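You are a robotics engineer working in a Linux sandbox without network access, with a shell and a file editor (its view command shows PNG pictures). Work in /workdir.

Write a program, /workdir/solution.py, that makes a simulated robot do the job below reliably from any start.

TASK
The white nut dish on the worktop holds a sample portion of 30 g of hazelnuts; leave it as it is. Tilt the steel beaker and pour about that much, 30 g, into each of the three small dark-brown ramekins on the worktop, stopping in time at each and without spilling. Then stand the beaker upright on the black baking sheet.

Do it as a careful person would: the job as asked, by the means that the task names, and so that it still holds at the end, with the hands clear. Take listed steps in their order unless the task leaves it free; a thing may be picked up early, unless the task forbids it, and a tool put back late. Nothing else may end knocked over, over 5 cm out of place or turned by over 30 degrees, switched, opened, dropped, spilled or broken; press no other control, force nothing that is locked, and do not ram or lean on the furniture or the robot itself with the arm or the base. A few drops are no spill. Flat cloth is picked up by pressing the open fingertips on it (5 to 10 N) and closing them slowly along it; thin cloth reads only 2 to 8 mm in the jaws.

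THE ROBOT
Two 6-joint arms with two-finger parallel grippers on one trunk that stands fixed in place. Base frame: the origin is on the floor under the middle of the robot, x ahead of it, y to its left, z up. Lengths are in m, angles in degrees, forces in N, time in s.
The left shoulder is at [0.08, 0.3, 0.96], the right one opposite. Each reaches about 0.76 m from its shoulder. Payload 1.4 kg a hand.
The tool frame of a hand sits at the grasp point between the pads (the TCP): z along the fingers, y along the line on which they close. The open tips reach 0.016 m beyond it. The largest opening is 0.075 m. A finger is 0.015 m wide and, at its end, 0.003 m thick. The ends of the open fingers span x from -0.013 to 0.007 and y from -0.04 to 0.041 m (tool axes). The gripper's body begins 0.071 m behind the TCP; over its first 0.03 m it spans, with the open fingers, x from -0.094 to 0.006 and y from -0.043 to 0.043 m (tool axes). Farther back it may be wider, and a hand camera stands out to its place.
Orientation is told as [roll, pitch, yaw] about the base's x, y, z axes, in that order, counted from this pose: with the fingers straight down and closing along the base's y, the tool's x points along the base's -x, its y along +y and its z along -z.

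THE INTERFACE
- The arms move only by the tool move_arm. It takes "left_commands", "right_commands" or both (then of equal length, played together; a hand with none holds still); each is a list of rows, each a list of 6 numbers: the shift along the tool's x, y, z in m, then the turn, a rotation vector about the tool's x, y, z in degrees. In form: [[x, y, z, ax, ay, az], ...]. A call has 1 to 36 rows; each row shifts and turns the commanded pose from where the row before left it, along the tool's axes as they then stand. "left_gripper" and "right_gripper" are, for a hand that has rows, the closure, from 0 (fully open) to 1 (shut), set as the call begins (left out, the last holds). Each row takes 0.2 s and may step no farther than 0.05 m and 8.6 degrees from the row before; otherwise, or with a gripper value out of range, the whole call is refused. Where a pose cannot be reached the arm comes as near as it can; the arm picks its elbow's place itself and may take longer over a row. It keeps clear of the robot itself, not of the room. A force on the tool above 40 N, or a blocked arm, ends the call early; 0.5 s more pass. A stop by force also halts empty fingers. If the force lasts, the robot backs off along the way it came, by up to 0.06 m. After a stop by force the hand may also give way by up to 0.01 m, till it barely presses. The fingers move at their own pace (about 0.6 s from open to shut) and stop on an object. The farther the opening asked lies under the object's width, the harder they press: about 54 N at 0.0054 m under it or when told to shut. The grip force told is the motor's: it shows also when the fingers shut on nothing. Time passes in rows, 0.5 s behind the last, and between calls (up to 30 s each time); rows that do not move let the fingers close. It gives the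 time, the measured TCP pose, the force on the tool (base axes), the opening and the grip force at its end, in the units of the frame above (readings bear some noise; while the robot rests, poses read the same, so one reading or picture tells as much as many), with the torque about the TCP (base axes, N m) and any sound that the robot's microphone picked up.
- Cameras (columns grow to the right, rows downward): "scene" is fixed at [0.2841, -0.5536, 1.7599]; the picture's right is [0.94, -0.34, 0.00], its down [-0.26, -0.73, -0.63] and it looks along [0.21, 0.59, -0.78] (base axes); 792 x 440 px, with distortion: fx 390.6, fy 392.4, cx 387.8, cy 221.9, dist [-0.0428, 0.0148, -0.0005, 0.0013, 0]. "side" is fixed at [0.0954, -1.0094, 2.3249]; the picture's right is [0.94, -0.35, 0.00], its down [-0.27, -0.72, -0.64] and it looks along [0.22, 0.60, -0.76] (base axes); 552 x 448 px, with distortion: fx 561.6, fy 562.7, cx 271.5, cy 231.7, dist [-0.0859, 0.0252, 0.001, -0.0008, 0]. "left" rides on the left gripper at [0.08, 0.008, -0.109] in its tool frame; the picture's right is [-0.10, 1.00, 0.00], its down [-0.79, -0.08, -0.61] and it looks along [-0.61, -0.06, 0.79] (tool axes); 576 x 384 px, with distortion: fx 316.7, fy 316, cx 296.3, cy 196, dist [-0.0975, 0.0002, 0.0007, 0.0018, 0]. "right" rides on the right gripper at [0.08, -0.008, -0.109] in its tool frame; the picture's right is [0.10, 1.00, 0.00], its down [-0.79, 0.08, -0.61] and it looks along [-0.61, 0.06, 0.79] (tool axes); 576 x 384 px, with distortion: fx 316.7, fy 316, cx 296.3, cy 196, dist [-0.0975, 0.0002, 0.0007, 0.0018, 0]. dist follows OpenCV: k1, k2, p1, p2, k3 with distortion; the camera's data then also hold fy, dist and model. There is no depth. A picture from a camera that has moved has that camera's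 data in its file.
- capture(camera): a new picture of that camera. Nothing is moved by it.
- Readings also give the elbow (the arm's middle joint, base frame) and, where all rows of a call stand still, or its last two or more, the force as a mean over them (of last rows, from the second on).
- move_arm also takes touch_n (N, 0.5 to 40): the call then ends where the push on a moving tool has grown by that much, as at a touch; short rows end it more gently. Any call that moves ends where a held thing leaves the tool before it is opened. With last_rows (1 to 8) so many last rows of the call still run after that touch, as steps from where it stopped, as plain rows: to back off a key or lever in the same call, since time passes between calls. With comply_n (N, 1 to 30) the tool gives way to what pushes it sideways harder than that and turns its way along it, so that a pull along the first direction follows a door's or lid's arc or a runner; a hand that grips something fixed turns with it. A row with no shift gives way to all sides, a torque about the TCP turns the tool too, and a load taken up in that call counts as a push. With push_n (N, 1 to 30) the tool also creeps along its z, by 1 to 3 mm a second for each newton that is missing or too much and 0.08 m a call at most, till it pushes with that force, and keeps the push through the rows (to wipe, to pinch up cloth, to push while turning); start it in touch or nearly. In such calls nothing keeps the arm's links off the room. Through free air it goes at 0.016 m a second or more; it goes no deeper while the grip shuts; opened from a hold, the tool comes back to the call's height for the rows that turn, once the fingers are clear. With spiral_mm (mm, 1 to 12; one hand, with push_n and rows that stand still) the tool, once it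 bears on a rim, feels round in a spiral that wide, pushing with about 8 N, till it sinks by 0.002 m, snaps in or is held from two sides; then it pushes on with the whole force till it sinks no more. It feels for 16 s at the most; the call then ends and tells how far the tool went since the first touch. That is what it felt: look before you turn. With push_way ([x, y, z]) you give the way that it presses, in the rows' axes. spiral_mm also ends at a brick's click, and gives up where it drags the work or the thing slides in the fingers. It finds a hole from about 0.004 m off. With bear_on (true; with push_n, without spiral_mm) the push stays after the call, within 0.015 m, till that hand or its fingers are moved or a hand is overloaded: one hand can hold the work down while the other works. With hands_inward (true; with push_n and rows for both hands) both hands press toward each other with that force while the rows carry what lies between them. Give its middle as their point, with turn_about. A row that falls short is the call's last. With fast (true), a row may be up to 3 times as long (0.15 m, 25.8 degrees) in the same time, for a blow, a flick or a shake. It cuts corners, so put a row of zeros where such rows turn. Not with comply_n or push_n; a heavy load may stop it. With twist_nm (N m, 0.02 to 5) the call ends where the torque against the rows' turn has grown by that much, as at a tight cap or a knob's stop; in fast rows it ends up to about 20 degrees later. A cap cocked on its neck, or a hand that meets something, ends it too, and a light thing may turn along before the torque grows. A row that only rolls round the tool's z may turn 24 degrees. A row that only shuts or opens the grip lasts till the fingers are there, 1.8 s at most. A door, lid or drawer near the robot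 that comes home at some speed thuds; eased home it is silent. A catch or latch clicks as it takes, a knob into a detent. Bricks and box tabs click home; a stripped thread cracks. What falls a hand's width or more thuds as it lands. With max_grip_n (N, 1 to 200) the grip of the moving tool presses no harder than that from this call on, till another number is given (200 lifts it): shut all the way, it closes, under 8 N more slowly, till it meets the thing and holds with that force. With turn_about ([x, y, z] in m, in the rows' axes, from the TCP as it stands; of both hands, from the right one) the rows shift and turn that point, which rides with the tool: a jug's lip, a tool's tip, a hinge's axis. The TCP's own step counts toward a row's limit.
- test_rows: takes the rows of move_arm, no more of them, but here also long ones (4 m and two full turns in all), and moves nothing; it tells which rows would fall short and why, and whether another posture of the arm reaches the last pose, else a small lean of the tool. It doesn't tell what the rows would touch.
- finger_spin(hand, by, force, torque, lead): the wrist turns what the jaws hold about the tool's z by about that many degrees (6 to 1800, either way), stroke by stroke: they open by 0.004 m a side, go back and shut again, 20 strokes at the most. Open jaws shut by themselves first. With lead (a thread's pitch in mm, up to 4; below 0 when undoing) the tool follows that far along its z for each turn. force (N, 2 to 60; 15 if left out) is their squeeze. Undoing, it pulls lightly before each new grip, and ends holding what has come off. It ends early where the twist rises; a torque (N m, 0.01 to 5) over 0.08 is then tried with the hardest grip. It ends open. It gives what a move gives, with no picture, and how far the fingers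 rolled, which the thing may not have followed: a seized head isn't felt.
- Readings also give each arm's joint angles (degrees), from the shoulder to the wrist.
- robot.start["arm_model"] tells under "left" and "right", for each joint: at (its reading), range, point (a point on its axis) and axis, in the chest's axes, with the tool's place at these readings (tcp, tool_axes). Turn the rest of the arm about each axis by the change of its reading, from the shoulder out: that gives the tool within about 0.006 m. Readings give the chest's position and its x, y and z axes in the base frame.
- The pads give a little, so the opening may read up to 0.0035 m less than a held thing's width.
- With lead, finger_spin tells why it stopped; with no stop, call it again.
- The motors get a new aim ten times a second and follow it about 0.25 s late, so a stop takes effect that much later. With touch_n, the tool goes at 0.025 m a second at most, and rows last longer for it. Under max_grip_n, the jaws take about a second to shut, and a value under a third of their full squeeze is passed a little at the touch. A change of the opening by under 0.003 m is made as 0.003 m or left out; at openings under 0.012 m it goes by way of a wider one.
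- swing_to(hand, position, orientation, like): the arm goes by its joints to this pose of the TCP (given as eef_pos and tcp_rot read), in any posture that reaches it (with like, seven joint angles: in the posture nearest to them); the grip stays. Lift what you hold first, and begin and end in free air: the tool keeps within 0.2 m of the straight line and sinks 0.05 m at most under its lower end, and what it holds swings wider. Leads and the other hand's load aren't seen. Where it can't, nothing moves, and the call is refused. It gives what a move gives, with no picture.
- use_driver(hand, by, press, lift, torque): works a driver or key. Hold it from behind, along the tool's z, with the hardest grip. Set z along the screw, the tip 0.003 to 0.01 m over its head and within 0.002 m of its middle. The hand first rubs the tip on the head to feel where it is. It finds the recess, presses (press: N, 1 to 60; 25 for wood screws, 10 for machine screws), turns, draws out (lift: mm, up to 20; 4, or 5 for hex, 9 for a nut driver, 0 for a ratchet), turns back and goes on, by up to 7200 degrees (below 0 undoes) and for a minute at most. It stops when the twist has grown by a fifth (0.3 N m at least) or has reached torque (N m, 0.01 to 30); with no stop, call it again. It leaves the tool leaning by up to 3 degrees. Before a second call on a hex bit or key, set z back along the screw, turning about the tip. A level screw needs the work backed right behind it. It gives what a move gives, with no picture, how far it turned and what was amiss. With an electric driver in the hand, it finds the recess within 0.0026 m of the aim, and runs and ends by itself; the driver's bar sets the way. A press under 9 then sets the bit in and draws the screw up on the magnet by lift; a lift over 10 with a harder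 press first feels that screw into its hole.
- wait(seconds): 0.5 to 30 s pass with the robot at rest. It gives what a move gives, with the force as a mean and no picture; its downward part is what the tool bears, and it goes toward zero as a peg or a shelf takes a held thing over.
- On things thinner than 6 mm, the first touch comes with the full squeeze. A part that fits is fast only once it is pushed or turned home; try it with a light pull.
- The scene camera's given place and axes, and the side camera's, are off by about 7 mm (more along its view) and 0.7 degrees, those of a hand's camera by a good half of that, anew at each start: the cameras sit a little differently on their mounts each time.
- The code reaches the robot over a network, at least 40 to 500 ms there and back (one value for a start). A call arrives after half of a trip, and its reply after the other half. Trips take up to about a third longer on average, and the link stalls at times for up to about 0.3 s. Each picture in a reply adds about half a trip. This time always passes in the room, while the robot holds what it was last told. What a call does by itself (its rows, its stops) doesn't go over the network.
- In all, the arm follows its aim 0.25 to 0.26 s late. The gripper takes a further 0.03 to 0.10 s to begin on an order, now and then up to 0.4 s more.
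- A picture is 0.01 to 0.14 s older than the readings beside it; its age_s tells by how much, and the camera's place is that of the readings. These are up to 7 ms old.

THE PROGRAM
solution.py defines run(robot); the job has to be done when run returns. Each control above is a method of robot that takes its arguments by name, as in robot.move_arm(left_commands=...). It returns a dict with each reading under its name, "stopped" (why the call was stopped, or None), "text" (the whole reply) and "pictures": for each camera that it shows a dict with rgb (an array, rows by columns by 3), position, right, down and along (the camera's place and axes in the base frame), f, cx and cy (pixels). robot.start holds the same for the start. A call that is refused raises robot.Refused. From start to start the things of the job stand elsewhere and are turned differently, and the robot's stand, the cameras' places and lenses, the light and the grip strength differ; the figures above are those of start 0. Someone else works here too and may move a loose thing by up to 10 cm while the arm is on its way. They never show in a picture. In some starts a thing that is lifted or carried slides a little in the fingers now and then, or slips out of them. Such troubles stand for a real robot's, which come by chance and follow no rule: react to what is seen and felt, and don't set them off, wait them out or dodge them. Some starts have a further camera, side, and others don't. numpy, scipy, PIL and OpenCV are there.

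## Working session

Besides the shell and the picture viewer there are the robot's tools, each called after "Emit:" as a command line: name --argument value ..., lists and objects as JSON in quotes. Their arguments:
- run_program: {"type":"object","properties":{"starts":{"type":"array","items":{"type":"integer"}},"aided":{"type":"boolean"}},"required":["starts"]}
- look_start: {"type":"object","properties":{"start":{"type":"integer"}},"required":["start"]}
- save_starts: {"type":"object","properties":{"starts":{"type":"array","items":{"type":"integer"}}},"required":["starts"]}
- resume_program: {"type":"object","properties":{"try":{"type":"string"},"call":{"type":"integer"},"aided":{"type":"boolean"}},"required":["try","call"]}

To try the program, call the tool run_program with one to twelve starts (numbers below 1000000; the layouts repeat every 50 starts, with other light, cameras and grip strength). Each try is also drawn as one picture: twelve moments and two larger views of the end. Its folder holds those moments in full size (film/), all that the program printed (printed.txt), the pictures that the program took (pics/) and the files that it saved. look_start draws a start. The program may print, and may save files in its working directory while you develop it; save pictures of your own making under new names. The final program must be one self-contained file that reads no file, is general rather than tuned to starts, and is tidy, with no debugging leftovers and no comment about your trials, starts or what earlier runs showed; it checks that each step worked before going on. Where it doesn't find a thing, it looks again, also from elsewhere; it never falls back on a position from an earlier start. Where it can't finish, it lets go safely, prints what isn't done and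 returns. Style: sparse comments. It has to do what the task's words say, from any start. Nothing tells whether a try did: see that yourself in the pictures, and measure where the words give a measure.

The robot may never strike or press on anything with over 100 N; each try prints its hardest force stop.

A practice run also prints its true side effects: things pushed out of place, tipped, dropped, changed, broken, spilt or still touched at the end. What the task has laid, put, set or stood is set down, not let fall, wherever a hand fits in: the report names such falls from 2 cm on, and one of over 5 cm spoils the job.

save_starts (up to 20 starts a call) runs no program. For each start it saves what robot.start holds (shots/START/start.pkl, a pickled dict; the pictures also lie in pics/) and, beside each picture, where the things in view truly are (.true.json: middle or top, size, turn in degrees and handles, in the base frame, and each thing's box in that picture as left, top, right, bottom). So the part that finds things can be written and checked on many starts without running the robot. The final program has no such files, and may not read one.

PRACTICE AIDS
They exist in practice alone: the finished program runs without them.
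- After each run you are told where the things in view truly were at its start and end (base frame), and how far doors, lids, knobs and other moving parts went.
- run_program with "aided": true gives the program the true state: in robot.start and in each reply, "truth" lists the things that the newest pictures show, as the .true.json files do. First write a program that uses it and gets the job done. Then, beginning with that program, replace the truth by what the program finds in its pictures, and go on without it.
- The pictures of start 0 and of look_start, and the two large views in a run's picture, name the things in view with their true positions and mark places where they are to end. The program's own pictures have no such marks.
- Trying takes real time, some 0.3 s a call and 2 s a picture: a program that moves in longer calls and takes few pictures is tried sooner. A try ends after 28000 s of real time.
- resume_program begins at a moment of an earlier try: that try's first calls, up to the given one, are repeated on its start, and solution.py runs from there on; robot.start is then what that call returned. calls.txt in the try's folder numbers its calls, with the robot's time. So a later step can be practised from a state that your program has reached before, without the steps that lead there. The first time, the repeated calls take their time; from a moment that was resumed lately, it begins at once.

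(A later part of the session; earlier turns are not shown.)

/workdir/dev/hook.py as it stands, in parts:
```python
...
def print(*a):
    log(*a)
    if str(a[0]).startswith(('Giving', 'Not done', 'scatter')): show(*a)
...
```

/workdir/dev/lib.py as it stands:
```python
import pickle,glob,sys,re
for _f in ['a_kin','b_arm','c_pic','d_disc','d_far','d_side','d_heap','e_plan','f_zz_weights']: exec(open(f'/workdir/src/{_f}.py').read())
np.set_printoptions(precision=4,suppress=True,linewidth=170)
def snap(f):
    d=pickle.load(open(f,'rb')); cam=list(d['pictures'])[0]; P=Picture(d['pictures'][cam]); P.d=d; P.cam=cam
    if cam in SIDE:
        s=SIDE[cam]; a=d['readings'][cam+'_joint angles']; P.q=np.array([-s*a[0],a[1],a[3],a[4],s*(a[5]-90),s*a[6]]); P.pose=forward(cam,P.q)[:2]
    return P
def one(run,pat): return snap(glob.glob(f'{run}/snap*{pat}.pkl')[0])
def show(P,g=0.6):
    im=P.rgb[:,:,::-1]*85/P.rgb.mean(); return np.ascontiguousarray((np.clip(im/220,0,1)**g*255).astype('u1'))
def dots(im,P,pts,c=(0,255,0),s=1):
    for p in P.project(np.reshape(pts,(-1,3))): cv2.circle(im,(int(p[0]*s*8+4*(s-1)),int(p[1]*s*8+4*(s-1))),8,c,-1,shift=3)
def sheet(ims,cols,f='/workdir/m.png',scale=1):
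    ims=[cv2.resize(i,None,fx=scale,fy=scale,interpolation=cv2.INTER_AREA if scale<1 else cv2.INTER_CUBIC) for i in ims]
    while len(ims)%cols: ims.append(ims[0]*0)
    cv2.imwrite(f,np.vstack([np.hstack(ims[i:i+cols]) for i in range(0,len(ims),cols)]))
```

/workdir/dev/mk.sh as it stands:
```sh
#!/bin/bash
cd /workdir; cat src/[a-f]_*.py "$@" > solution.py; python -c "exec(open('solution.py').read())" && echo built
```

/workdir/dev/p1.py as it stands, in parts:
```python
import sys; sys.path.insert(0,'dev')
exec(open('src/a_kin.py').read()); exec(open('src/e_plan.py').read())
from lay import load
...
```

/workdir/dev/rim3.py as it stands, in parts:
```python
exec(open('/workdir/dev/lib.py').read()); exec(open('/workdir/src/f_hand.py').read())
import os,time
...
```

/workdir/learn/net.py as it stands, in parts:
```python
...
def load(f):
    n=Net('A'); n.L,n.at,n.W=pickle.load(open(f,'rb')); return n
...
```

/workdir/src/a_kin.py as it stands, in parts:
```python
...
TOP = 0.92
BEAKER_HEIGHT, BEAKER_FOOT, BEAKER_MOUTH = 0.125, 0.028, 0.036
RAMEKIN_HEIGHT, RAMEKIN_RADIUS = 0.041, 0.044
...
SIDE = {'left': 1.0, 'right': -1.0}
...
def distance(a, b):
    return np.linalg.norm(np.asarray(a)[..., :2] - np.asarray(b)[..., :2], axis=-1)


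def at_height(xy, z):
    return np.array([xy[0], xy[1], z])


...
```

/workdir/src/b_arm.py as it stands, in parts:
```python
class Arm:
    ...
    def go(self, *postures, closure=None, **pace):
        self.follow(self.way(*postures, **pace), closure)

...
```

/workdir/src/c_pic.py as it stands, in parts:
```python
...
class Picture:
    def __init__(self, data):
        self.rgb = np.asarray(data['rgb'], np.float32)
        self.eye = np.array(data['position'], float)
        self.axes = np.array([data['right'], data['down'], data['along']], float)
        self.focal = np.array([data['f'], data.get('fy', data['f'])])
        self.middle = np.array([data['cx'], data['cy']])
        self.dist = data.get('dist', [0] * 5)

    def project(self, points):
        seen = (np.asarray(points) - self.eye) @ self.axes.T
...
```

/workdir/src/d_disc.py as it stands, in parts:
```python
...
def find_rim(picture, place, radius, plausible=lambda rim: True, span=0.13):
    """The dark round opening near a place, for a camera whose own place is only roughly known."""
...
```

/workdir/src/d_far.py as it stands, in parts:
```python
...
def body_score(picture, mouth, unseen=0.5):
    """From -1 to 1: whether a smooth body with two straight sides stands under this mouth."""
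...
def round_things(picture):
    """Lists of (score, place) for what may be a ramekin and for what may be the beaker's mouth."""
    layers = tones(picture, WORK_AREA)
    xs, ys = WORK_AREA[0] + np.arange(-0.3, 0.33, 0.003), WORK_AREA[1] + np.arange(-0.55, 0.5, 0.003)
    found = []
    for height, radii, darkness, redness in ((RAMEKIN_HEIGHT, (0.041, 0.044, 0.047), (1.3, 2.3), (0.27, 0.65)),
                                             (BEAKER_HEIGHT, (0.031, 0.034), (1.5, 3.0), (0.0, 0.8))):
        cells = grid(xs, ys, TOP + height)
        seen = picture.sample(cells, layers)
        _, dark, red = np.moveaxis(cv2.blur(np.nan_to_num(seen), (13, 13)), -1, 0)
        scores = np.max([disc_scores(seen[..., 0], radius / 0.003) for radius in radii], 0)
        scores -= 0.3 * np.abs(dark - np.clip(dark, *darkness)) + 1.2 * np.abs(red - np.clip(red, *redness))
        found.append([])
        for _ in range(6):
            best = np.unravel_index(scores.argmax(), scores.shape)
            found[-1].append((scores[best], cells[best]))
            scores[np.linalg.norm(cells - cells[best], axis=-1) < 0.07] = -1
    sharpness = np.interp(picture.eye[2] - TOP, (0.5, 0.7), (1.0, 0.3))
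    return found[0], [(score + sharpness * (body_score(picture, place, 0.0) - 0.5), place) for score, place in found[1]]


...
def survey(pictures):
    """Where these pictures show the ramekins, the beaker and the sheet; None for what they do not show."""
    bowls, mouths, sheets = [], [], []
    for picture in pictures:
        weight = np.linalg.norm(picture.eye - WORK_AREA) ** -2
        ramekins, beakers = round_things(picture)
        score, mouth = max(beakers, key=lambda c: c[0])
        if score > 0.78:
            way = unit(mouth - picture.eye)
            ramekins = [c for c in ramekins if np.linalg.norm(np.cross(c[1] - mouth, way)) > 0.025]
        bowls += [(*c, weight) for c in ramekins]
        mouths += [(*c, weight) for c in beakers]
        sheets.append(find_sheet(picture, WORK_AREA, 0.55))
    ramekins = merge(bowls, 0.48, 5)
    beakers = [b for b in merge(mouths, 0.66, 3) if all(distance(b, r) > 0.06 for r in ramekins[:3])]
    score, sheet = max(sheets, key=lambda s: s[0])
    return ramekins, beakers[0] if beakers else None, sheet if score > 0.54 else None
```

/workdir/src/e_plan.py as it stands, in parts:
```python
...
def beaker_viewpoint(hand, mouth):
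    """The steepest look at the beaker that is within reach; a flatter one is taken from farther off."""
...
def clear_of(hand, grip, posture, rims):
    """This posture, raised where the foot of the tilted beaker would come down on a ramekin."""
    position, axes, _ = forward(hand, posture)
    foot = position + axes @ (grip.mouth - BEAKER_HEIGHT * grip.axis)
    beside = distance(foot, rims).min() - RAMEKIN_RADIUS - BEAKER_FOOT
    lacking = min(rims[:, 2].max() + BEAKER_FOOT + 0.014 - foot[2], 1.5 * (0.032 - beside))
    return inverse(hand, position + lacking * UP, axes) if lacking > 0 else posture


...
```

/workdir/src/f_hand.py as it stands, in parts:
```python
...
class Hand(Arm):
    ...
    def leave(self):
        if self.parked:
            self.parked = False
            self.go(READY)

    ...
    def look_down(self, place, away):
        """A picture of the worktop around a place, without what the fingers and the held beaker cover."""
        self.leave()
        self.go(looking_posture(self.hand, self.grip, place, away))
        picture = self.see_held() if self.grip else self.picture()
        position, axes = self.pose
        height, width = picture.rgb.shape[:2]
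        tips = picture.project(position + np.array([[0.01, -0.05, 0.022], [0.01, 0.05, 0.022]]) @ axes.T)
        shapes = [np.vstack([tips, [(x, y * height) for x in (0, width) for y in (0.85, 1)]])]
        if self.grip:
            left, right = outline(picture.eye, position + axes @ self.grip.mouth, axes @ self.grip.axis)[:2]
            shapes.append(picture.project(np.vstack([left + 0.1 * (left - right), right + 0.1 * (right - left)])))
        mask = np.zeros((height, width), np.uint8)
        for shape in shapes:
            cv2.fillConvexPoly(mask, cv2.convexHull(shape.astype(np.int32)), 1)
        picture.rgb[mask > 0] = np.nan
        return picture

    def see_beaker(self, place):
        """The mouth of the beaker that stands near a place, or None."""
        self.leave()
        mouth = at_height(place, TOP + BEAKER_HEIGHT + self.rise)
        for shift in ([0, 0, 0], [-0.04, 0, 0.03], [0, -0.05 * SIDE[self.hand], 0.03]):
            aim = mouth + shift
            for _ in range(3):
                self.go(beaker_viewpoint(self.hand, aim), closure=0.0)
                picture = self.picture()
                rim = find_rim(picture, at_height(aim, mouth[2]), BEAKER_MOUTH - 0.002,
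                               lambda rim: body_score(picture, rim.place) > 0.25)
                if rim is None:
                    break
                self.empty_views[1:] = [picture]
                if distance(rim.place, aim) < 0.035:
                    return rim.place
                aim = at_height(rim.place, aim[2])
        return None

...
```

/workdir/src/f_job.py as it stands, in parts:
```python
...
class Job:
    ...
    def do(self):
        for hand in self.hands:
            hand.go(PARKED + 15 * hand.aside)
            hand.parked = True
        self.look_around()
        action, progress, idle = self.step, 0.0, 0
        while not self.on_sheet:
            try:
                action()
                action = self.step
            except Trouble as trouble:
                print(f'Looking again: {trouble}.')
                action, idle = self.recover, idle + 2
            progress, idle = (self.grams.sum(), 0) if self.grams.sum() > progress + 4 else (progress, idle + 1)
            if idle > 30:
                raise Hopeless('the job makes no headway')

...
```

View /workdir/m.png

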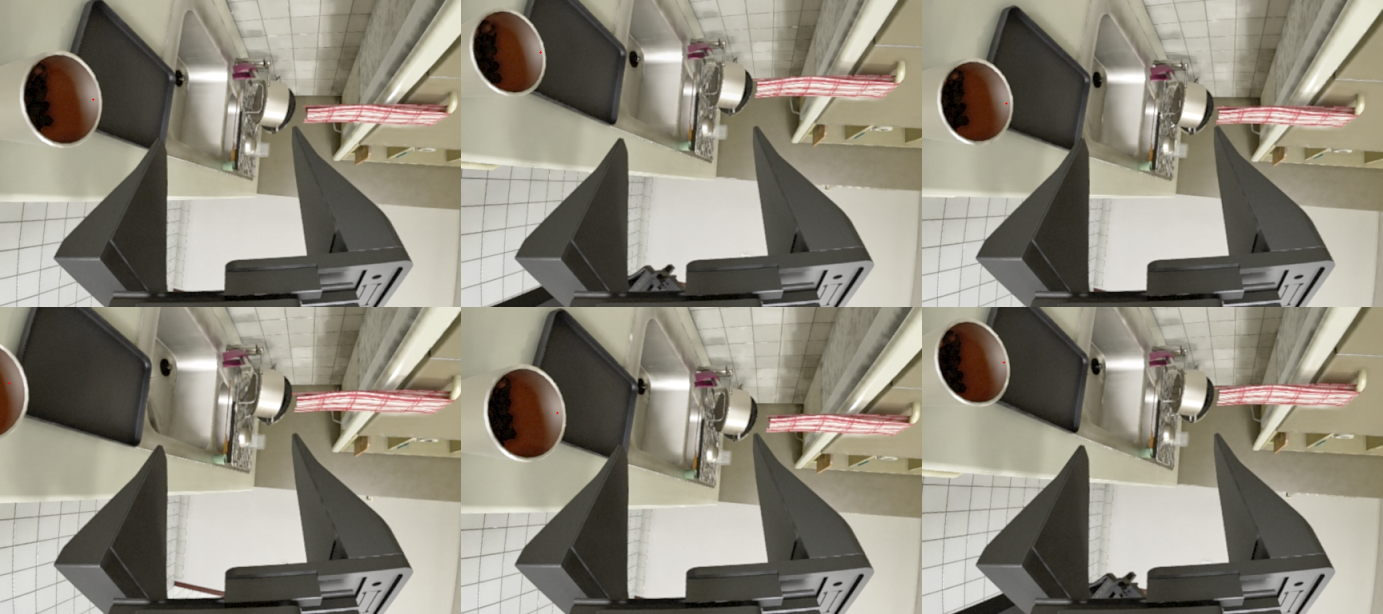

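```bash
cd /workdir; cat > dev/ov2.py <<'EOF'
exec(open('/workdir/dev/lib.py').read()); import json
for run in ['037_start51','037_start70','037_start77','037_start119']:
    T=json.load(open(glob.glob('shots/%d/pics/*scene.true.json'%(int(run[9:])%50))[0]))['things']; tr=lambda n:[np.array(t['centre'][:2]) for t in T if t['name']==n]
    for f in sorted(glob.glob(f'runs/{run}/snap_*_far.pkl')):
        P=snap(f)
        if P.cam not in SIDE: continue
        p,R=P.pose; tips=P.project(p+np.array([[.01,-.05,.022],[.01,.05,.022]])@R.T); poly=cv2.convexHull(np.vstack([tips,[(a,b*384) for a in (0,576) for b in (.85,1)]]).astype('i4')); m=np.zeros((384,576),'u1'); cv2.fillConvexPoly(m,poly,1); P.rgb[m>0]=np.nan
        r,b=round_things(P); out=[]
        for s,c in r:
            if s>.42:
                x=find_rim(P,c,RAMEKIN_RADIUS,span=.06); out.append('%s%.2f/%s'%('R' if min(distance(c,t) for t in tr('ramekin'))<.06 else 'x',s,'-' if x is None else '%.2f,%.0f'%(x.quality,1000*(x.place[2]-c[2]))))
        print(run,f[-22:-8],*out,'|',*['%s%.2f'%('B' if distance(c,tr('steel beaker')[0])<.07 else 'x',s) for s,c in b if s>.5])
EOF
python dev/ov2.py 2>&1 | grep -v Warn
```

```text
037_start51 /snap_003_left R0.71/0.86,-16 | B0.82
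037_start51 snap_004_right |
037_start51 /snap_005_left x0.62/0.68,-32 |
037_start51 snap_006_right x0.68/0.85,23 | B0.66
037_start70 /snap_003_left R0.62/0.75,-19 x0.52/0.76,-33 | B0.69
037_start70 snap_004_right |
037_start70 /snap_005_left R0.69/0.69,-17 R0.63/0.62,-45 |
037_start77 /snap_003_left R0.54/0.60,-15 R0.52/0.64,-37 |
037_start77 snap_004_right |
037_start77 /snap_005_left R0.81/0.78,-7 R0.53/0.61,-11 |
037_start77 snap_006_right x0.90/1.00,-5 | B1.35
037_start119 /snap_003_left R0.83/0.92,-9 | x0.89 B0.75
037_start119 snap_004_right |
037_start119 /snap_005_left R0.60/0.88,-19 |
037_start119 snap_006_right x0.57/0.89,15 | B1.13
037_start119 /snap_007_left R0.78/0.88,-9 |
037_start119 snap_008_right |
037_start119 /snap_009_left R0.73/0.90,-8 R0.46/- |
037_start119 /snap_010_left R0.49/0.60,-56 |
```

```bash
cd /workdir; python - <<'EOF'
s=open('src/d_far.py').read()
s=s.replace('''    sharpness = np.interp(picture.eye[2] - TOP, (0.5, 0.7), (1.0, 0.3))
    return found[0], [(score + sharpness * (body_score''','''    trust = 1.0 if picture.near else 0.3
    return found[0], [(score + trust * (body_score''').replace("        if score > 0.78:","        if score > (0.6 if picture.near else 0.78):")
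open('src/d_far.py','w').write(s)
s=open('src/c_pic.py').read()
s=s.replace("""        self.dist = data.get('dist', [0] * 5)
""","""        self.dist = data.get('dist', [0] * 5)
        self.near = self.eye[2] < TOP + 0.6
""")
open('src/c_pic.py','w').write(s)
s=open('src/f_hand.py').read()
old=s[s.index('        self.leave()\n        mouth = at_height(place, TOP + BEAKER_HEIGHT'):s.index('                if rim is None:\n                    break\n                self.empty_views')]
new='''        def plausible(rim):
            return rim.quality > 0.8 and distance(rim.place, mouth) < 0.025 or body_score(rim.picture, rim.place) > 0.25

        self.leave()
        mouth = at_height(place, TOP + BEAKER_HEIGHT + self.rise)
        for shift in ([0, 0, 0], [-0.04, 0, 0.03], [0, -0.05 * SIDE[self.hand], 0.03]):
            aim = mouth + shift
            for _ in range(3):
                self.go(beaker_viewpoint(self.hand, aim), closure=0.0)
                picture = self.picture()
                rim = find_rim(picture, at_height(aim, mouth[2]), BEAKER_MOUTH - 0.002, plausible)
'''
s=s.replace(old,new); open('src/f_hand.py','w').write(s)
s=open('src/e_plan.py').read()
s=s.replace("BEAKER_FOOT + 0.014 - foot[2]","BEAKER_FOOT + 0.018 - foot[2]"); open('src/e_plan.py','w').write(s)
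s=open('src/f_job.py').read()
s=s.replace("if idle > 30:","if idle > 50:"); open('src/f_job.py','w').write(s)
EOF
cat > dev/bk4.py <<'EOF'
exec(open('/workdir/dev/lib.py').read())
import collections; C=collections.Counter()
for f in sorted(glob.glob('runs/037*/snap*_beaker.pkl')):
    P=snap(f); e=np.array(P.d['extra'])
    a=find_rim(P,e,BEAKER_MOUTH-.002,lambda r:body_score(P,r.place)>.25); b=find_rim(P,e,BEAKER_MOUTH-.002,lambda r:r.quality>.8 and distance(r.place,e)<.025 or body_score(P,r.place)>.25)
    C[a is not None,b is not None]+=1
    if b is None or a is not None and distance(a.place,b.place)>.002: print(f[9:], None if a is None else (a.place-e).round(3), None if b is None else (b.place-e).round(3))
print(C)
EOF
python dev/bk4.py; cat dev/bv.py | head -20
```

```text
start51/snap_043_left_beaker.pkl None None
start51/snap_049_left_beaker.pkl None None
start51/snap_055_left_beaker.pkl None None
Counter({(True, True): 55, (False, True): 7, (False, False): 3})
exec(open('/workdir/dev/lib.py').read())
# run pattern cols : the counter's views with its estimates
ims=[]
for spec in sys.argv[2:]:
    run,pat,n=spec.split(':')
    for f in sorted(glob.glob(f'/workdir/runs/{run}/snap*{pat}*'))[-int(n):]:
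        P=snap(f); r=find_rim(P,np.array(P.d['extra']),RAMEKIN_RADIUS)
        if r is None: continue
        i=np.ascontiguousarray((np.clip(np.nan_to_num(bowl_view(r))[...,::-1]/.8,0,1)**.6*255).astype('u1'))
        i=cv2.resize(i,(250,250),interpolation=cv2.INTER_CUBIC)
        cv2.putText(i,'%s %s'%(run[9:],f.split('snap_')[1][:3]),(2,14),0,.5,(255,0,0),1); cv2.putText(i,'%.1f e%.0f'%(grams_in(r),np.degrees(np.arcsin(unit(P.eye-r.place)[2]))),(2,245),0,.5,(0,0,255),2); ims.append(i)
sheet(ims,int(sys.argv[1]))
```

```bash
cd /workdir; dev/mk.sh; python -u dev/smoke.py 029_start33 60 | tail -3; cp -r src old/src_038; cp solution.py old/solution_038.py; wc solution.py; awk 'length>130' solution.py | wc -l; grep -n "#" solution.py | grep -v "^[0-9]*:[^ #]\{20\}" | head -30; python -m pyflakes solution.py 2>&1 | head
```

```text
built
Looking again: something has been moved.
Looking again: something has been moved.
smoke: enough
 1563  7872 93005 solution.py
0
16:ENOUGH = PORTION - 3  # the last dose overshoots
37:# Kinematics. A posture q holds the six joint angles in degrees; a pose is (position, axes).
234:# Seeing.
501:    sides = np.tanh(np.maximum(fine - coarse, 0) / 0.08)  # the edges of highlights are soft
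545:# Planning.
553:BESIDE_HAND, UNDER_LIP = (0.6, -0.22), (0.63, -0.02)  # where a hand camera is to see a thing, in focal lengths
757:# Skills of one hand. Its places are as its own camera and joint readings have them.
761:SLID_TO_RIM = 0.0012  # the jaws widen by more than this when the tapered beaker slides down between them
872:            if self.miss()[2] < -0.007 and grip.pitch < 1:  # the camera rests on the worktop
1245:            fullness = self.grams if proven else -self.grams  # the first dose of a new grip may be a large one
1302:# The nut counter: kernel size, stride, dilation, outputs and weight scale of each layer, then the weights as bytes.
1327:#1;M7>-Yxr<OUx*n>R5MEaJ%u_uCIY{q^GZ@`~8<;l8)s$@C~BMY0VX-|rIk!pQn9PTIZ^2M-)PL>M^jIxqwnM-c*+{QvIl2?F4~H@o8hD=8?}H3SA3!Yu(6
1335:48<%I>k<7b@%sV#G5XN@{sQ(4{R;#R`v?Kj1LY3u3LWbkEgtdi_x0rm_*EDMB;fZA4j9HK3=Hqx@JQ0}^#=Fs7yQgNsD}XZ2LXW>1pe@WDfH#%-6`$!>)U|~
1337:#Q6FO{~+i&2RbY?5Do<x6b~^o87&93>lYCK46Xzl6A3j4FYgfG?+7Uq4F>%F9qc&sA;<k94ig9T8(Itx3?=9-*ailw*xdW@@v!Cn@ZR&$!~XQxy0sJ9;O)HX
1340:>*MqU4Br1P^#j!0<rMM!3fC<q2nh5H9q%5T2+$YS@E#c-0ssx~0qy|cE9K(u?ZN~0)baio0}LYe{_@@b6)gK180zo*|MLX08NVzR9RT3%vh4p0!tWr;>%OYg
1341:DzOUj1M}U|1r{5&(ct#&0W}Tz?e_)o^7{AxCmtIN0m1n6=MDQ2B>4EQ`s3Ts3<LfS4#mFl69&T%H2V}3L^mz_<?rvc_5#@l;qRmQ65Ki10nh;K`{C;9+}$1n
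1343:63)F5YQhcM{MYpf?F#_%(A4$o)6Mzw1j-39<2xa$>+TyC<uVKZBhDn^><mqg;l3yaOBE#^^$0b`*%%z`$P^3R&mRrU1E1^mk@YMW=K_NI{}buz@3i1NVG#5~
1357:&<yz#s{;Mc66x(G`S%qJrx6edEY{#M*V7>an)w6N^4+`hpY|0T%<$v-Hpl+x@Eoi1{R{{2?8wvmC-w#e3f$2cNa+O+s2=Ya*Y5Da0TsseI{xkM0}T=aO4bG~
1359:2c--j5<m>v3Hb&M^#TCn{@fe`Au0_o0{j622?rYm4%i79#3Kwf-3#y9rPW;SDc~;-rqevl%J};0{4oq;`WQ6?()T#51C9$5m?;4V=+LwU3pN%6EATh|Ej$<2
1361:{(-#c1`_uF3?uI%=l(zMG`9uWG!xz9|CjLs=qvHr-P{S<<>d9<$L=ix#OL`7Ef^de)4UT1vA`9v_QWsC=k7TC*cuAR7QVw43Ahm-1)v%Qu=qIr)Eo2J4=UfI
1362:`@6a4z|Zs-BH#op4+awhDBSAP5c1L5?v<to=_V8b^dAro0{!y%&(Z`4-}EW*?CA~u?g9@4*9-~+7x3{4<m3ky(jOcR=m0V801F!x4-*CQA@<-4wF?gg!Yml>
1366:{0#~90tE>L4gkw6`v&F$Ko!CM5&{X!{SfB)`YIj)BJbtZ5cdS~`T+p*4hjd{;4kq6A^8Fw7cA7(7w`)D6%4`M1ndee%^u|X|K|)O|2Mt~5#jR{4H3=lBHHg8
1371:E2NYiApH{#`#Bru1Nzng+6Cf5)`2hyK>E8A{|6S*B=tzzxDkfX&Dp;((B{$<029(P`UC0h$lNsP`se!x<>b~(^!4@x_bP_&=L@eD(-$(|>CXi65a7BJ0J{<K
1372:67#4D1N{yR{SXt(v;7_b(Dcm`3mpsUAO@QN@ATZ^$>pgG<l@j87{-n?5Zk{Ys??(m*&o9Fz_kbR>Ch?LI?0hW495>MwfLg+?Jmym;K&vRmD?fQBpS2(@(uGr
1374:0723T7bp1%BK`^o4I#?W>*fXo&lkl;Bi+t8VCE7+>+<#s4*MYt_4wWI@CODQ^!w%i`q0<-H|!A*_UI8K`w7n4<rN11;PS5o0OJt)DcKbV{R%4g0NUx?-R|bu
1380:74#<W^V`tv{Q=dY1_b)rF5~pj+12f?9{NG;7W&-=CG--@DB$e)-Tmhr$Ti{(|LXSk@7@_7e;HoZT<;&nujTFIp$)~`BnTe|39%yzILt7o3>7E{^|JVofywa4
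1388:r{xvM_TDn}w#*0&2H*<x-R9}`>gIv9+yL_Q?8z4H(AMau@xJ@^`X1@~5fKfs@%vm2*a6QQ>le4^vxw!D>nhpy79Rut3+OQU=@Jg*^Z5F{@}}Usm95j{5E$Pz
1392:6A#uYA=3^E!SC$S==tLl)Hw|y`SS@7Coc3K?AZVUN80`W2?jR(2khYX&g=E<^6=~33&raO4GtFuF$n;^3is{9@6hqu@ZQ_+2<rg}%O@xX4*}#201^rC_Q(@B
1398:<OUt#*3tj{?GgVl`}`B~`VkHX1L6t<0uBTG*!t@Q?G6gq_x$wy2Nw$z6bv&3{T1{M0TB8G91!){_WSYf^eFWS3k);_^$Q^o<mdnjHYE+w_5}a|{`c43?fo77
1404:*9Q{GCpjYS-WB)#2nOf{?-}>@0@xJn3HJ#1;T#v;8w=<H`2-^Y;v4Dy@E!Way#4*o_UXS8R^kUK1^6lx5ex|84)-I@p#1&DD9Z%fDe@2@><9`38w&X52g3Ny
python3.13: No module named pyflakes
```

Emit:
run_program --starts '[40,41,42,43,44,45,46,47,48,49]'

```text
start 40: the program ran to its end; ended at 696 s after 332 calls; force stops 0; side effects: none; picture: runs/038_start40/film.png
truly, at the start (base frame, m): steel beaker middle [0.71, 0.003, 0.983], turned -156.0 degrees; ramekin middle [0.46, 0.104, 0.941], turned -100.0 degrees; ramekin middle [0.605, 0.279, 0.941], turned -16.0 degrees; ramekin middle [0.658, 0.127, 0.941], turned 57.0 degrees; small baking sheet middle [0.608, -0.209, 0.929], turned 170.0 degrees; bowl cupboard drawer middle [0.649, 0.3, 0.792], slid to 0.0 (shut 0.0, open 0.41); food box cupboard drawer middle [0.65, -0.215, 0.793], slid to 0.0 (shut 0.0, open 0.41)
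truly, at the end (base frame, m): steel beaker middle [0.496, -0.066, 0.983], turned -146.0 degrees; ramekin middle [0.46, 0.104, 0.941], turned -100.0 degrees; ramekin middle [0.605, 0.279, 0.941], turned -16.0 degrees; ramekin middle [0.658, 0.127, 0.941], turned 57.0 degrees; small baking sheet middle [0.608, -0.209, 0.929], turned 170.0 degrees
truly, parts that move: bowl cupboard drawer slides from 0 (shut) to 410 (open) mm: 0 at the start, 0 to 0 on the way, 0 at the end; food box cupboard drawer slides from 0 (shut) to 410 (open) mm: 0 at the start, 0 to 0 on the way, 0 at the end; switch turns from 0 (shut) to 14 (open) degrees: 0 at the start, 0 to 0 on the way, 0 at the end; lid turns from 0 (shut) to 82 (open) degrees: -0 at the start, -0 to -0 on the way, -0 at the end
Looking again: something has been moved.
Looking again: the beaker is not in front of the fingers.
Looking again: the beaker is not in front of the fingers.
Looking again: the beaker is not in front of the fingers.
Looking again: something has been moved.
Looking again: something has been moved.
Looking again: something has been moved.
Looking again: something has been moved.
Looking again: something has been moved.
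Looking again: something has been moved.
Looking again: something has been moved.
Looking again: something has been moved.
Giving up: the job makes no headway.
Estimated portions: 27 g, 30 g, 26 g
Not done: the beaker is not known to stand on the baking sheet.

start 41: the program ran to its end; ended at 417 s after 174 calls; force stops 0; side effects: none; picture: runs/038_start41/film.png
truly, at the start (base frame, m): steel beaker middle [0.692, -0.036, 0.983], turned 41.0 degrees; ramekin middle [0.487, -0.004, 0.941], turned 2.0 degrees; ramekin middle [0.536, 0.237, 0.941], turned -35.0 degrees; ramekin middle [0.615, 0.117, 0.941], turned 4.0 degrees; small baking sheet middle [0.581, -0.267, 0.93], turned 14.0 degrees; bowl cupboard drawer middle [0.599, 0.35, 0.792], slid to 0.0 (shut 0.0, open 0.41); food box cupboard drawer middle [0.6, -0.165, 0.793], slid to 0.0 (shut 0.0, open 0.41)
truly, at the end (base frame, m): steel beaker middle [0.577, -0.283, 0.988], turned 37.0 degrees; ramekin middle [0.487, -0.004, 0.941], turned 2.0 degrees; ramekin middle [0.536, 0.237, 0.941], turned -35.0 degrees; ramekin middle [0.615, 0.117, 0.941], turned 4.0 degrees; small baking sheet middle [0.581, -0.267, 0.93], turned 14.0 degrees; bowl cupboard drawer middle [0.599, 0.35, 0.792], slid to 0.0 (shut 0.0, open 0.41); food box cupboard drawer middle [0.6, -0.165, 0.793], slid to 0.0 (shut 0.0, open 0.41)
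truly, parts that move: bowl cupboard drawer slides from 0 (shut) to 410 (open) mm: 0 at the start, 0 to 0 on the way, 0 at the end; food box cupboard drawer slides from 0 (shut) to 410 (open) mm: 0 at the start, 0 to 0 on the way, 0 at the end; switch turns from 0 (shut) to 14 (open) degrees: 0 at the start, 0 to 0 on the way, 0 at the end; lid turns from 0 (shut) to 82 (open) degrees: -0 at the start, -0 to -0 on the way, -0 at the end; lid turns from 0 (shut) to 82 (open) degrees: -0 at the start, -0 to -0 on the way, -0 at the end
Estimated portions: 28 g, 32 g, 28 g

start 42: the program ran to its end; ended at 359 s after 187 calls; force stops 0; side effects: none; picture: runs/038_start42/film.png
truly, at the start (base frame, m): steel beaker middle [0.687, -0.137, 0.983], turned -53.0 degrees; ramekin middle [0.464, -0.108, 0.941], turned -35.0 degrees; ramekin middle [0.434, 0.135, 0.941], turned -180.0 degrees; ramekin middle [0.583, 0.09, 0.941], turned -5.0 degrees; small baking sheet middle [0.615, -0.337, 0.93], turned -78.0 degrees; food box cupboard drawer middle [0.6, -0.265, 0.793], slid to 0.0 (shut 0.0, open 0.41); bowl cupboard drawer middle [0.599, 0.25, 0.792], slid to 0.0 (shut 0.0, open 0.41); front right hob knob middle [0.391, 0.66, 0.805], turned to -0.0 degrees (shut 0.0, open 240.0)
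truly, at the end (base frame, m): steel beaker middle [0.638, -0.332, 0.988], turned -61.0 degrees; ramekin middle [0.464, -0.108, 0.941], turned -35.0 degrees; ramekin middle [0.434, 0.135, 0.941], turned -180.0 degrees; ramekin middle [0.583, 0.09, 0.941], turned -5.0 degrees; small baking sheet middle [0.615, -0.337, 0.93], turned -78.0 degrees; food box cupboard drawer middle [0.6, -0.265, 0.793], slid to 0.0 (shut 0.0, open 0.41); bowl cupboard drawer middle [0.599, 0.25, 0.792], slid to 0.0 (shut 0.0, open 0.41)
truly, parts that move: food box cupboard drawer slides from 0 (shut) to 410 (open) mm: 0 at the start, 0 to 0 on the way, 0 at the end; bowl cupboard drawer slides from 0 (shut) to 410 (open) mm: 0 at the start, 0 to 0 on the way, 0 at the end; front right hob knob turns from 0 (shut) to 240 (open) degrees: -0 at the start, -0 to -0 on the way, -0 at the end; switch turns from 0 (shut) to 14 (open) degrees: 0 at the start, 0 to 0 on the way, 0 at the end; lid turns from 0 (shut) to 82 (open) degrees: -0 at the start, -0 to -0 on the way, -0 at the end
Estimated portions: 30 g, 30 g, 26 g

start 43: the program ran to its end; ended at 463 s after 279 calls; force stops 0; side effects: none; picture: runs/038_start43/film.png
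truly, at the start (base frame, m): steel beaker middle [0.789, -0.048, 0.983], turned 152.0 degrees; ramekin middle [0.584, 0.136, 0.941], turned -74.0 degrees; ramekin middle [0.672, 0.299, 0.941], turned -1.0 degrees; ramekin middle [0.714, 0.152, 0.941], turned -93.0 degrees; small baking sheet middle [0.597, -0.246, 0.93], turned 157.0 degrees; bowl cupboard drawer middle [0.699, 0.35, 0.792], slid to 0.0 (shut 0.0, open 0.41); food box cupboard drawer middle [0.7, -0.165, 0.793], slid to 0.0 (shut 0.0, open 0.41)
truly, at the end (base frame, m): steel beaker middle [0.614, -0.228, 0.987], turned -153.0 degrees; ramekin middle [0.584, 0.136, 0.941], turned -74.0 degrees; ramekin middle [0.672, 0.299, 0.941], turned -1.0 degrees; ramekin middle [0.714, 0.152, 0.941], turned -93.0 degrees; small baking sheet middle [0.597, -0.246, 0.93], turned 156.0 degrees
truly, parts that move: bowl cupboard drawer slides from 0 (shut) to 410 (open) mm: 0 at the start, 0 to 0 on the way, 0 at the end; food box cupboard drawer slides from 0 (shut) to 410 (open) mm: 0 at the start, 0 to 0 on the way, 0 at the end; switch turns from 0 (shut) to 14 (open) degrees: 0 at the start, 0 to 0 on the way, 0 at the end; lid turns from 0 (shut) to 82 (open) degrees: -0 at the start, -0 to -0 on the way, -0 at the end
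Estimated portions: 30 g, 28 g, 27 g

start 44: the program ran to its end; ended at 665 s after 345 calls; force stops 0; side effects: none; picture: runs/038_start44/film.png
truly, at the start (base frame, m): steel beaker middle [0.638, -0.094, 0.983], turned 110.0 degrees; ramekin middle [0.482, 0.056, 0.941], turned -88.0 degrees; ramekin middle [0.45, 0.239, 0.941], turned -33.0 degrees; ramekin middle [0.628, 0.083, 0.941], turned -103.0 degrees; small baking sheet middle [0.519, -0.355, 0.93], turned 74.0 degrees; food box cupboard drawer middle [0.6, -0.265, 0.793], slid to 0.0 (shut 0.0, open 0.41); bowl cupboard drawer middle [0.599, 0.25, 0.792], slid to 0.0 (shut 0.0, open 0.41); front right hob knob middle [0.391, 0.66, 0.805], turned to -0.0 degrees (shut 0.0, open 240.0)
truly, at the end (base frame, m): steel beaker middle [0.527, -0.362, 0.988], turned 61.0 degrees; ramekin middle [0.482, 0.056, 0.941], turned -88.0 degrees; ramekin middle [0.45, 0.239, 0.941], turned -33.0 degrees; ramekin middle [0.628, 0.083, 0.941], turned -103.0 degrees; small baking sheet middle [0.519, -0.355, 0.93], turned 74.0 degrees; front right hob knob middle [0.391, 0.66, 0.805], turned to -0.0 degrees (shut 0.0, open 240.0); food box cupboard drawer middle [0.6, -0.265, 0.793], slid to 0.0 (shut 0.0, open 0.41); bowl cupboard drawer middle [0.599, 0.25, 0.792], slid to 0.0 (shut 0.0, open 0.41)
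truly, parts that move: food box cupboard drawer slides from 0 (shut) to 410 (open) mm: 0 at the start, 0 to 0 on the way, 0 at the end; bowl cupboard drawer slides from 0 (shut) to 410 (open) mm: 0 at the start, 0 to 0 on the way, 0 at the end; front right hob knob turns from 0 (shut) to 240 (open) degrees: -0 at the start, -0 to -0 on the way, -0 at the end; switch turns from 0 (shut) to 14 (open) degrees: 0 at the start, 0 to 0 on the way, 0 at the end; lid turns from 0 (shut) to 82 (open) degrees: -0 at the start, -0 to -0 on the way, -0 at the end; lid turns from 0 (shut) to 82 (open) degrees: -0 at the start, -0 to -0 on the way, -0 at the end
Estimated portions: 27 g, 29 g, 37 g

start 45: the program ran to its end; ended at 353 s after 172 calls; force stops 0; side effects: none; picture: runs/038_start45/film.png
truly, at the start (base frame, m): steel beaker middle [0.62, -0.171, 0.983], turned 145.0 degrees; ramekin middle [0.419, -0.045, 0.941], turned -159.0 degrees; ramekin middle [0.514, 0.196, 0.941], turned 72.0 degrees; ramekin middle [0.57, -0.026, 0.941], turned -7.0 degrees; small baking sheet middle [0.587, -0.355, 0.929], turned -174.0 degrees; food box cupboard drawer middle [0.6, -0.265, 0.793], slid to 0.0 (shut 0.0, open 0.41); bowl cupboard drawer middle [0.599, 0.25, 0.792], slid to 0.0 (shut 0.0, open 0.41)
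truly, at the end (base frame, m): steel beaker middle [0.582, -0.347, 0.987], turned 116.0 degrees; ramekin middle [0.419, -0.045, 0.941], turned -159.0 degrees; ramekin middle [0.514, 0.196, 0.941], turned 72.0 degrees; ramekin middle [0.57, -0.026, 0.941], turned -6.0 degrees; small baking sheet middle [0.587, -0.355, 0.929], turned -174.0 degrees; food box cupboard drawer middle [0.6, -0.265, 0.793], slid to 0.0 (shut 0.0, open 0.41); bowl cupboard drawer middle [0.599, 0.25, 0.792], slid to 0.0 (shut 0.0, open 0.41)
truly, parts that move: food box cupboard drawer slides from 0 (shut) to 410 (open) mm: 0 at the start, 0 to 0 on the way, 0 at the end; bowl cupboard drawer slides from 0 (shut) to 410 (open) mm: 0 at the start, 0 to 0 on the way, 0 at the end; lid turns from 0 (shut) to 82 (open) degrees: -0 at the start, -0 to -0 on the way, -0 at the end; switch turns from 0 (shut) to 14 (open) degrees: 0 at the start, 0 to 0 on the way, 0 at the end; front right hob knob turns from 0 (shut) to 240 (open) degrees: -0 at the start, -0 to -0 on the way, -0 at the end
Estimated portions: 32 g, 30 g, 29 g

start 46: the program ran to its end; ended at 274 s after 143 calls; force stops 0; side effects: none; picture: runs/038_start46/film.png
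truly, at the start (base frame, m): steel beaker middle [0.559, -0.177, 0.983], turned 114.0 degrees; ramekin middle [0.484, -0.009, 0.941], turned -129.0 degrees; ramekin middle [0.53, 0.204, 0.941], turned 36.0 degrees; ramekin middle [0.61, 0.03, 0.941], turned -174.0 degrees; small baking sheet middle [0.638, -0.387, 0.93], turned -176.0 degrees; bowl cupboard drawer middle [0.599, 0.25, 0.792], slid to 0.0 (shut 0.0, open 0.41); food box cupboard drawer middle [0.6, -0.265, 0.793], slid to 0.0 (shut 0.0, open 0.41)
truly, at the end (base frame, m): steel beaker middle [0.641, -0.4, 0.988], turned 110.0 degrees; ramekin middle [0.484, -0.009, 0.941], turned -129.0 degrees; ramekin middle [0.53, 0.204, 0.941], turned 36.0 degrees; ramekin middle [0.61, 0.03, 0.941], turned -174.0 degrees; small baking sheet middle [0.639, -0.387, 0.93], turned -176.0 degrees; front right hob knob middle [0.391, 0.66, 0.805], turned to -0.0 degrees (shut 0.0, open 240.0); food box cupboard drawer middle [0.6, -0.265, 0.793], slid to 0.0 (shut 0.0, open 0.41); bowl cupboard drawer middle [0.599, 0.25, 0.792], slid to 0.0 (shut 0.0, open 0.41)
truly, parts that move: bowl cupboard drawer slides from 0 (shut) to 410 (open) mm: 0 at the start, 0 to 0 on the way, 0 at the end; food box cupboard drawer slides from 0 (shut) to 410 (open) mm: 0 at the start, 0 to 0 on the way, 0 at the end; front right hob knob turns from 0 (shut) to 240 (open) degrees: -0 at the start, -0 to -0 on the way, -0 at the end; lid turns from 0 (shut) to 82 (open) degrees: -0 at the start, -0 to -0 on the way, -0 at the end; switch turns from 0 (shut) to 14 (open) degrees: 0 at the start, 0 to 0 on the way, 0 at the end
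Estimated portions: 30 g, 30 g, 29 g

start 47: the program ran to its end; ended at 257 s after 125 calls; force stops 0; side effects: none; picture: runs/038_start47/film.png
truly, at the start (base frame, m): steel beaker middle [0.66, -0.008, 0.983], turned -101.0 degrees; ramekin middle [0.501, 0.013, 0.941], turned -103.0 degrees; ramekin middle [0.448, 0.216, 0.941], turned 132.0 degrees; ramekin middle [0.62, 0.12, 0.941], turned 0.0 degrees; small baking sheet middle [0.51, -0.217, 0.929], turned 99.0 degrees; bowl cupboard drawer middle [0.599, 0.3, 0.792], slid to 0.0 (shut 0.0, open 0.41); food box cupboard drawer middle [0.6, -0.215, 0.793], slid to 0.0 (shut 0.0, open 0.41); front right hob knob middle [0.391, 0.71, 0.805], turned to -0.0 degrees (shut 0.0, open 240.0)
truly, at the end (base frame, m): steel beaker middle [0.514, -0.219, 0.987], turned -116.0 degrees; ramekin middle [0.501, 0.013, 0.941], turned -103.0 degrees; ramekin middle [0.448, 0.216, 0.941], turned 132.0 degrees; ramekin middle [0.62, 0.12, 0.941], turned 0.0 degrees; small baking sheet middle [0.51, -0.217, 0.929], turned 99.0 degrees; bowl cupboard drawer middle [0.599, 0.3, 0.792], slid to 0.0 (shut 0.0, open 0.41); food box cupboard drawer middle [0.6, -0.215, 0.793], slid to 0.0 (shut 0.0, open 0.41)
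truly, parts that move: bowl cupboard drawer slides from 0 (shut) to 410 (open) mm: 0 at the start, 0 to 0 on the way, 0 at the end; food box cupboard drawer slides from 0 (shut) to 410 (open) mm: 0 at the start, 0 to 0 on the way, 0 at the end; front right hob knob turns from 0 (shut) to 240 (open) degrees: -0 at the start, -0 to -0 on the way, -0 at the end; lid turns from 0 (shut) to 82 (open) degrees: -0 at the start, -0 to -0 on the way, -0 at the end; switch turns from 0 (shut) to 14 (open) degrees: 0 at the start, 0 to 0 on the way, 0 at the end; lid turns from 0 (shut) to 82 (open) degrees: -0 at the start, -0 to -0 on the way, -0 at the end
Estimated portions: 27 g, 31 g, 32 g

start 48: the program ran to its end; ended at 472 s after 252 calls; force stops 0; side effects: none; picture: runs/038_start48/film.png
truly, at the start (base frame, m): steel beaker middle [0.6, -0.093, 0.983], turned -91.0 degrees; ramekin middle [0.44, 0.073, 0.941], turned -99.0 degrees; ramekin middle [0.505, 0.294, 0.941], turned -72.0 degrees; ramekin middle [0.564, 0.104, 0.941], turned -15.0 degrees; small baking sheet middle [0.534, -0.257, 0.929], turned 173.0 degrees; bowl cupboard drawer middle [0.549, 0.3, 0.792], slid to 0.0 (shut 0.0, open 0.41); nut dish middle [0.71, 0.13, 0.943], turned 0.0 degrees
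truly, at the end (base frame, m): steel beaker middle [0.531, -0.255, 0.987], turned -134.0 degrees; ramekin middle [0.44, 0.073, 0.941], turned -100.0 degrees; ramekin middle [0.505, 0.294, 0.941], turned -72.0 degrees; ramekin middle [0.564, 0.104, 0.941], turned -15.0 degrees; small baking sheet middle [0.535, -0.257, 0.929], turned 173.0 degrees; bowl cupboard drawer middle [0.549, 0.3, 0.792], slid to 0.0 (shut 0.0, open 0.41); food box cupboard drawer middle [0.55, -0.215, 0.793], slid to 0.0 (shut 0.0, open 0.41)
truly, parts that move: bowl cupboard drawer slides from 0 (shut) to 410 (open) mm: 0 at the start, 0 to 0 on the way, 0 at the end; front right hob knob turns from 0 (shut) to 240 (open) degrees: -0 at the start, -0 to -0 on the way, -0 at the end; food box cupboard drawer slides from 0 (shut) to 410 (open) mm: 0 at the start, 0 to 0 on the way, 0 at the end; switch turns from 0 (shut) to 14 (open) degrees: 0 at the start, 0 to 0 on the way, 0 at the end; lid turns from 0 (shut) to 82 (open) degrees: -0 at the start, -0 to -0 on the way, -0 at the end
Estimated portions: 30 g, 30 g, 30 g

start 49: the program ran to its end; ended at 237 s after 123 calls; force stops 0; side effects: none; picture: runs/038_start49/film.png
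truly, at the start (base frame, m): steel beaker middle [0.676, -0.105, 0.983], turned -178.0 degrees; ramekin middle [0.542, -0.047, 0.941], turned 165.0 degrees; ramekin middle [0.484, 0.186, 0.941], turned 144.0 degrees; ramekin middle [0.676, 0.025, 0.941], turned 88.0 degrees; small baking sheet middle [0.697, -0.325, 0.929], turned 91.0 degrees; food box cupboard drawer middle [0.65, -0.265, 0.793], slid to 0.0 (shut 0.0, open 0.41); bowl cupboard drawer middle [0.649, 0.25, 0.792], slid to 0.0 (shut 0.0, open 0.41)
truly, at the end (base frame, m): steel beaker middle [0.708, -0.329, 0.987], turned 153.0 degrees; ramekin middle [0.542, -0.047, 0.941], turned 165.0 degrees; ramekin middle [0.484, 0.186, 0.941], turned 144.0 degrees; ramekin middle [0.676, 0.025, 0.941], turned 88.0 degrees; small baking sheet middle [0.697, -0.325, 0.929], turned 91.0 degrees; front right hob knob middle [0.441, 0.66, 0.805], turned to -0.0 degrees (shut 0.0, open 240.0)
truly, parts that move: food box cupboard drawer slides from 0 (shut) to 410 (open) mm: 0 at the start, 0 to 0 on the way, 0 at the end; bowl cupboard drawer slides from 0 (shut) to 410 (open) mm: 0 at the start, 0 to 0 on the way, 0 at the end; front right hob knob turns from 0 (shut) to 240 (open) degrees: -0 at the start, -0 to -0 on the way, -0 at the end; switch turns from 0 (shut) to 14 (open) degrees: 0 at the start, 0 to 0 on the way, 0 at the end; lid turns from 0 (shut) to 82 (open) degrees: -0 at the start, -0 to -0 on the way, -0 at the end
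Estimated portions: 32 g, 30 g, 28 g
```

```bash
cd /workdir; ls runs/038_start40/pics | grep png | tr '\n' ' '; sed -n '1,6p' runs/038_start40/calls.txt | cut -c1-200; cat runs/038_start40/pics/$(ls runs/038_start40/pics | grep json | tail -1)
```

```text
000_left.png 000_right.png 000_scene.png 000_side.png 003_scene.png 004_side.png 008_right.png 013_right.png 023_right.png 025_right.png 028_right.png 032_right.png 039_right.png 043_scene.png 044_side.png 048_left.png 053_left.png 059_left.png 062_left.png 065_left.png 068_left.png 071_left.png 074_left.png 076_left.png 079_left.png 082_left.png 084_left.png 087_left.png 089_left.png 092_left.png 094_left.png 097_left.png 099_left.png 100_left.png 101_left.png 104_left.png 105_left.png 106_left.png 108_left.png 109_left.png 111_left.png 113_left.png 114_left.png 115_left.png 119_left.png 126_left.png 129_scene.png 130_side.png 133_left.png 137_left.png 142_left.png 145_left.png 147_left.png 149_left.png 152_left.png 154_left.png 156_left.png 159_left.png 161_left.png 163_left.png 166_left.png 168_left.png 169_left.png 170_left.png 172_left.png 173_left.png 177_left.png 179_left.png 181_left.png 184_left.png 186_left.png 188_left.png 191_left.png 193_left.png 195_left.png 197_left.png 200_left.png 202_left.png 203_left.png 204_left.png 206_left.png 207_left.png 208_left.png 212_left.png 218_left.png 221_scene.png 222_side.png 225_right.png 227_right.png 230_scene.png 231_side.png 234_right.png 236_right.png 239_right.png 245_scene.png 246_side.png 249_right.png 252_right.png 258_scene.png 259_side.png 262_right.png 265_right.png 271_scene.png 272_side.png 275_left.png 277_left.png 280_scene.png 281_side.png 284_left.png 286_left.png 289_scene.png 290_side.png 293_left.png 295_left.png 298_scene.png 299_side.png 302_left.png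 304_left.png 307_scene.png 308_side.png 311_left.png 313_left.png 316_scene.png 317_side.png 320_left.png 322_left.png 325_scene.png 326_side.png 329_left.png 331_left.png 334_scene.png 335_side.png 338_left.png 340_left.png 343_scene.png 344_side.png 347_left.png 349_left.png 353_left.png 358_left.png 360_left.png 367_left.png 370_scene.png 371_side.png 1 1.8 s move_arm
2 3.7 s move_arm
3 4.1 s capture
4 4.7 s capture
5 8.3 s move_arm
6 12.2 s move_arm
{"position": [0.1935, 0.5268, 1.7154], "right": [-0.8477, -0.5305, 0.0], "down": [-0.4076, 0.6512, -0.6402], "along": [0.3396, -0.5427, -0.7682], "f": 403.7, "cx": 271.5, "cy": 231.7, "fy": 404.5, "dist": [-0.0859, 0.0252, 0.001, -0.0008, 0], "model": "radial", "age_s": 0.054}
```

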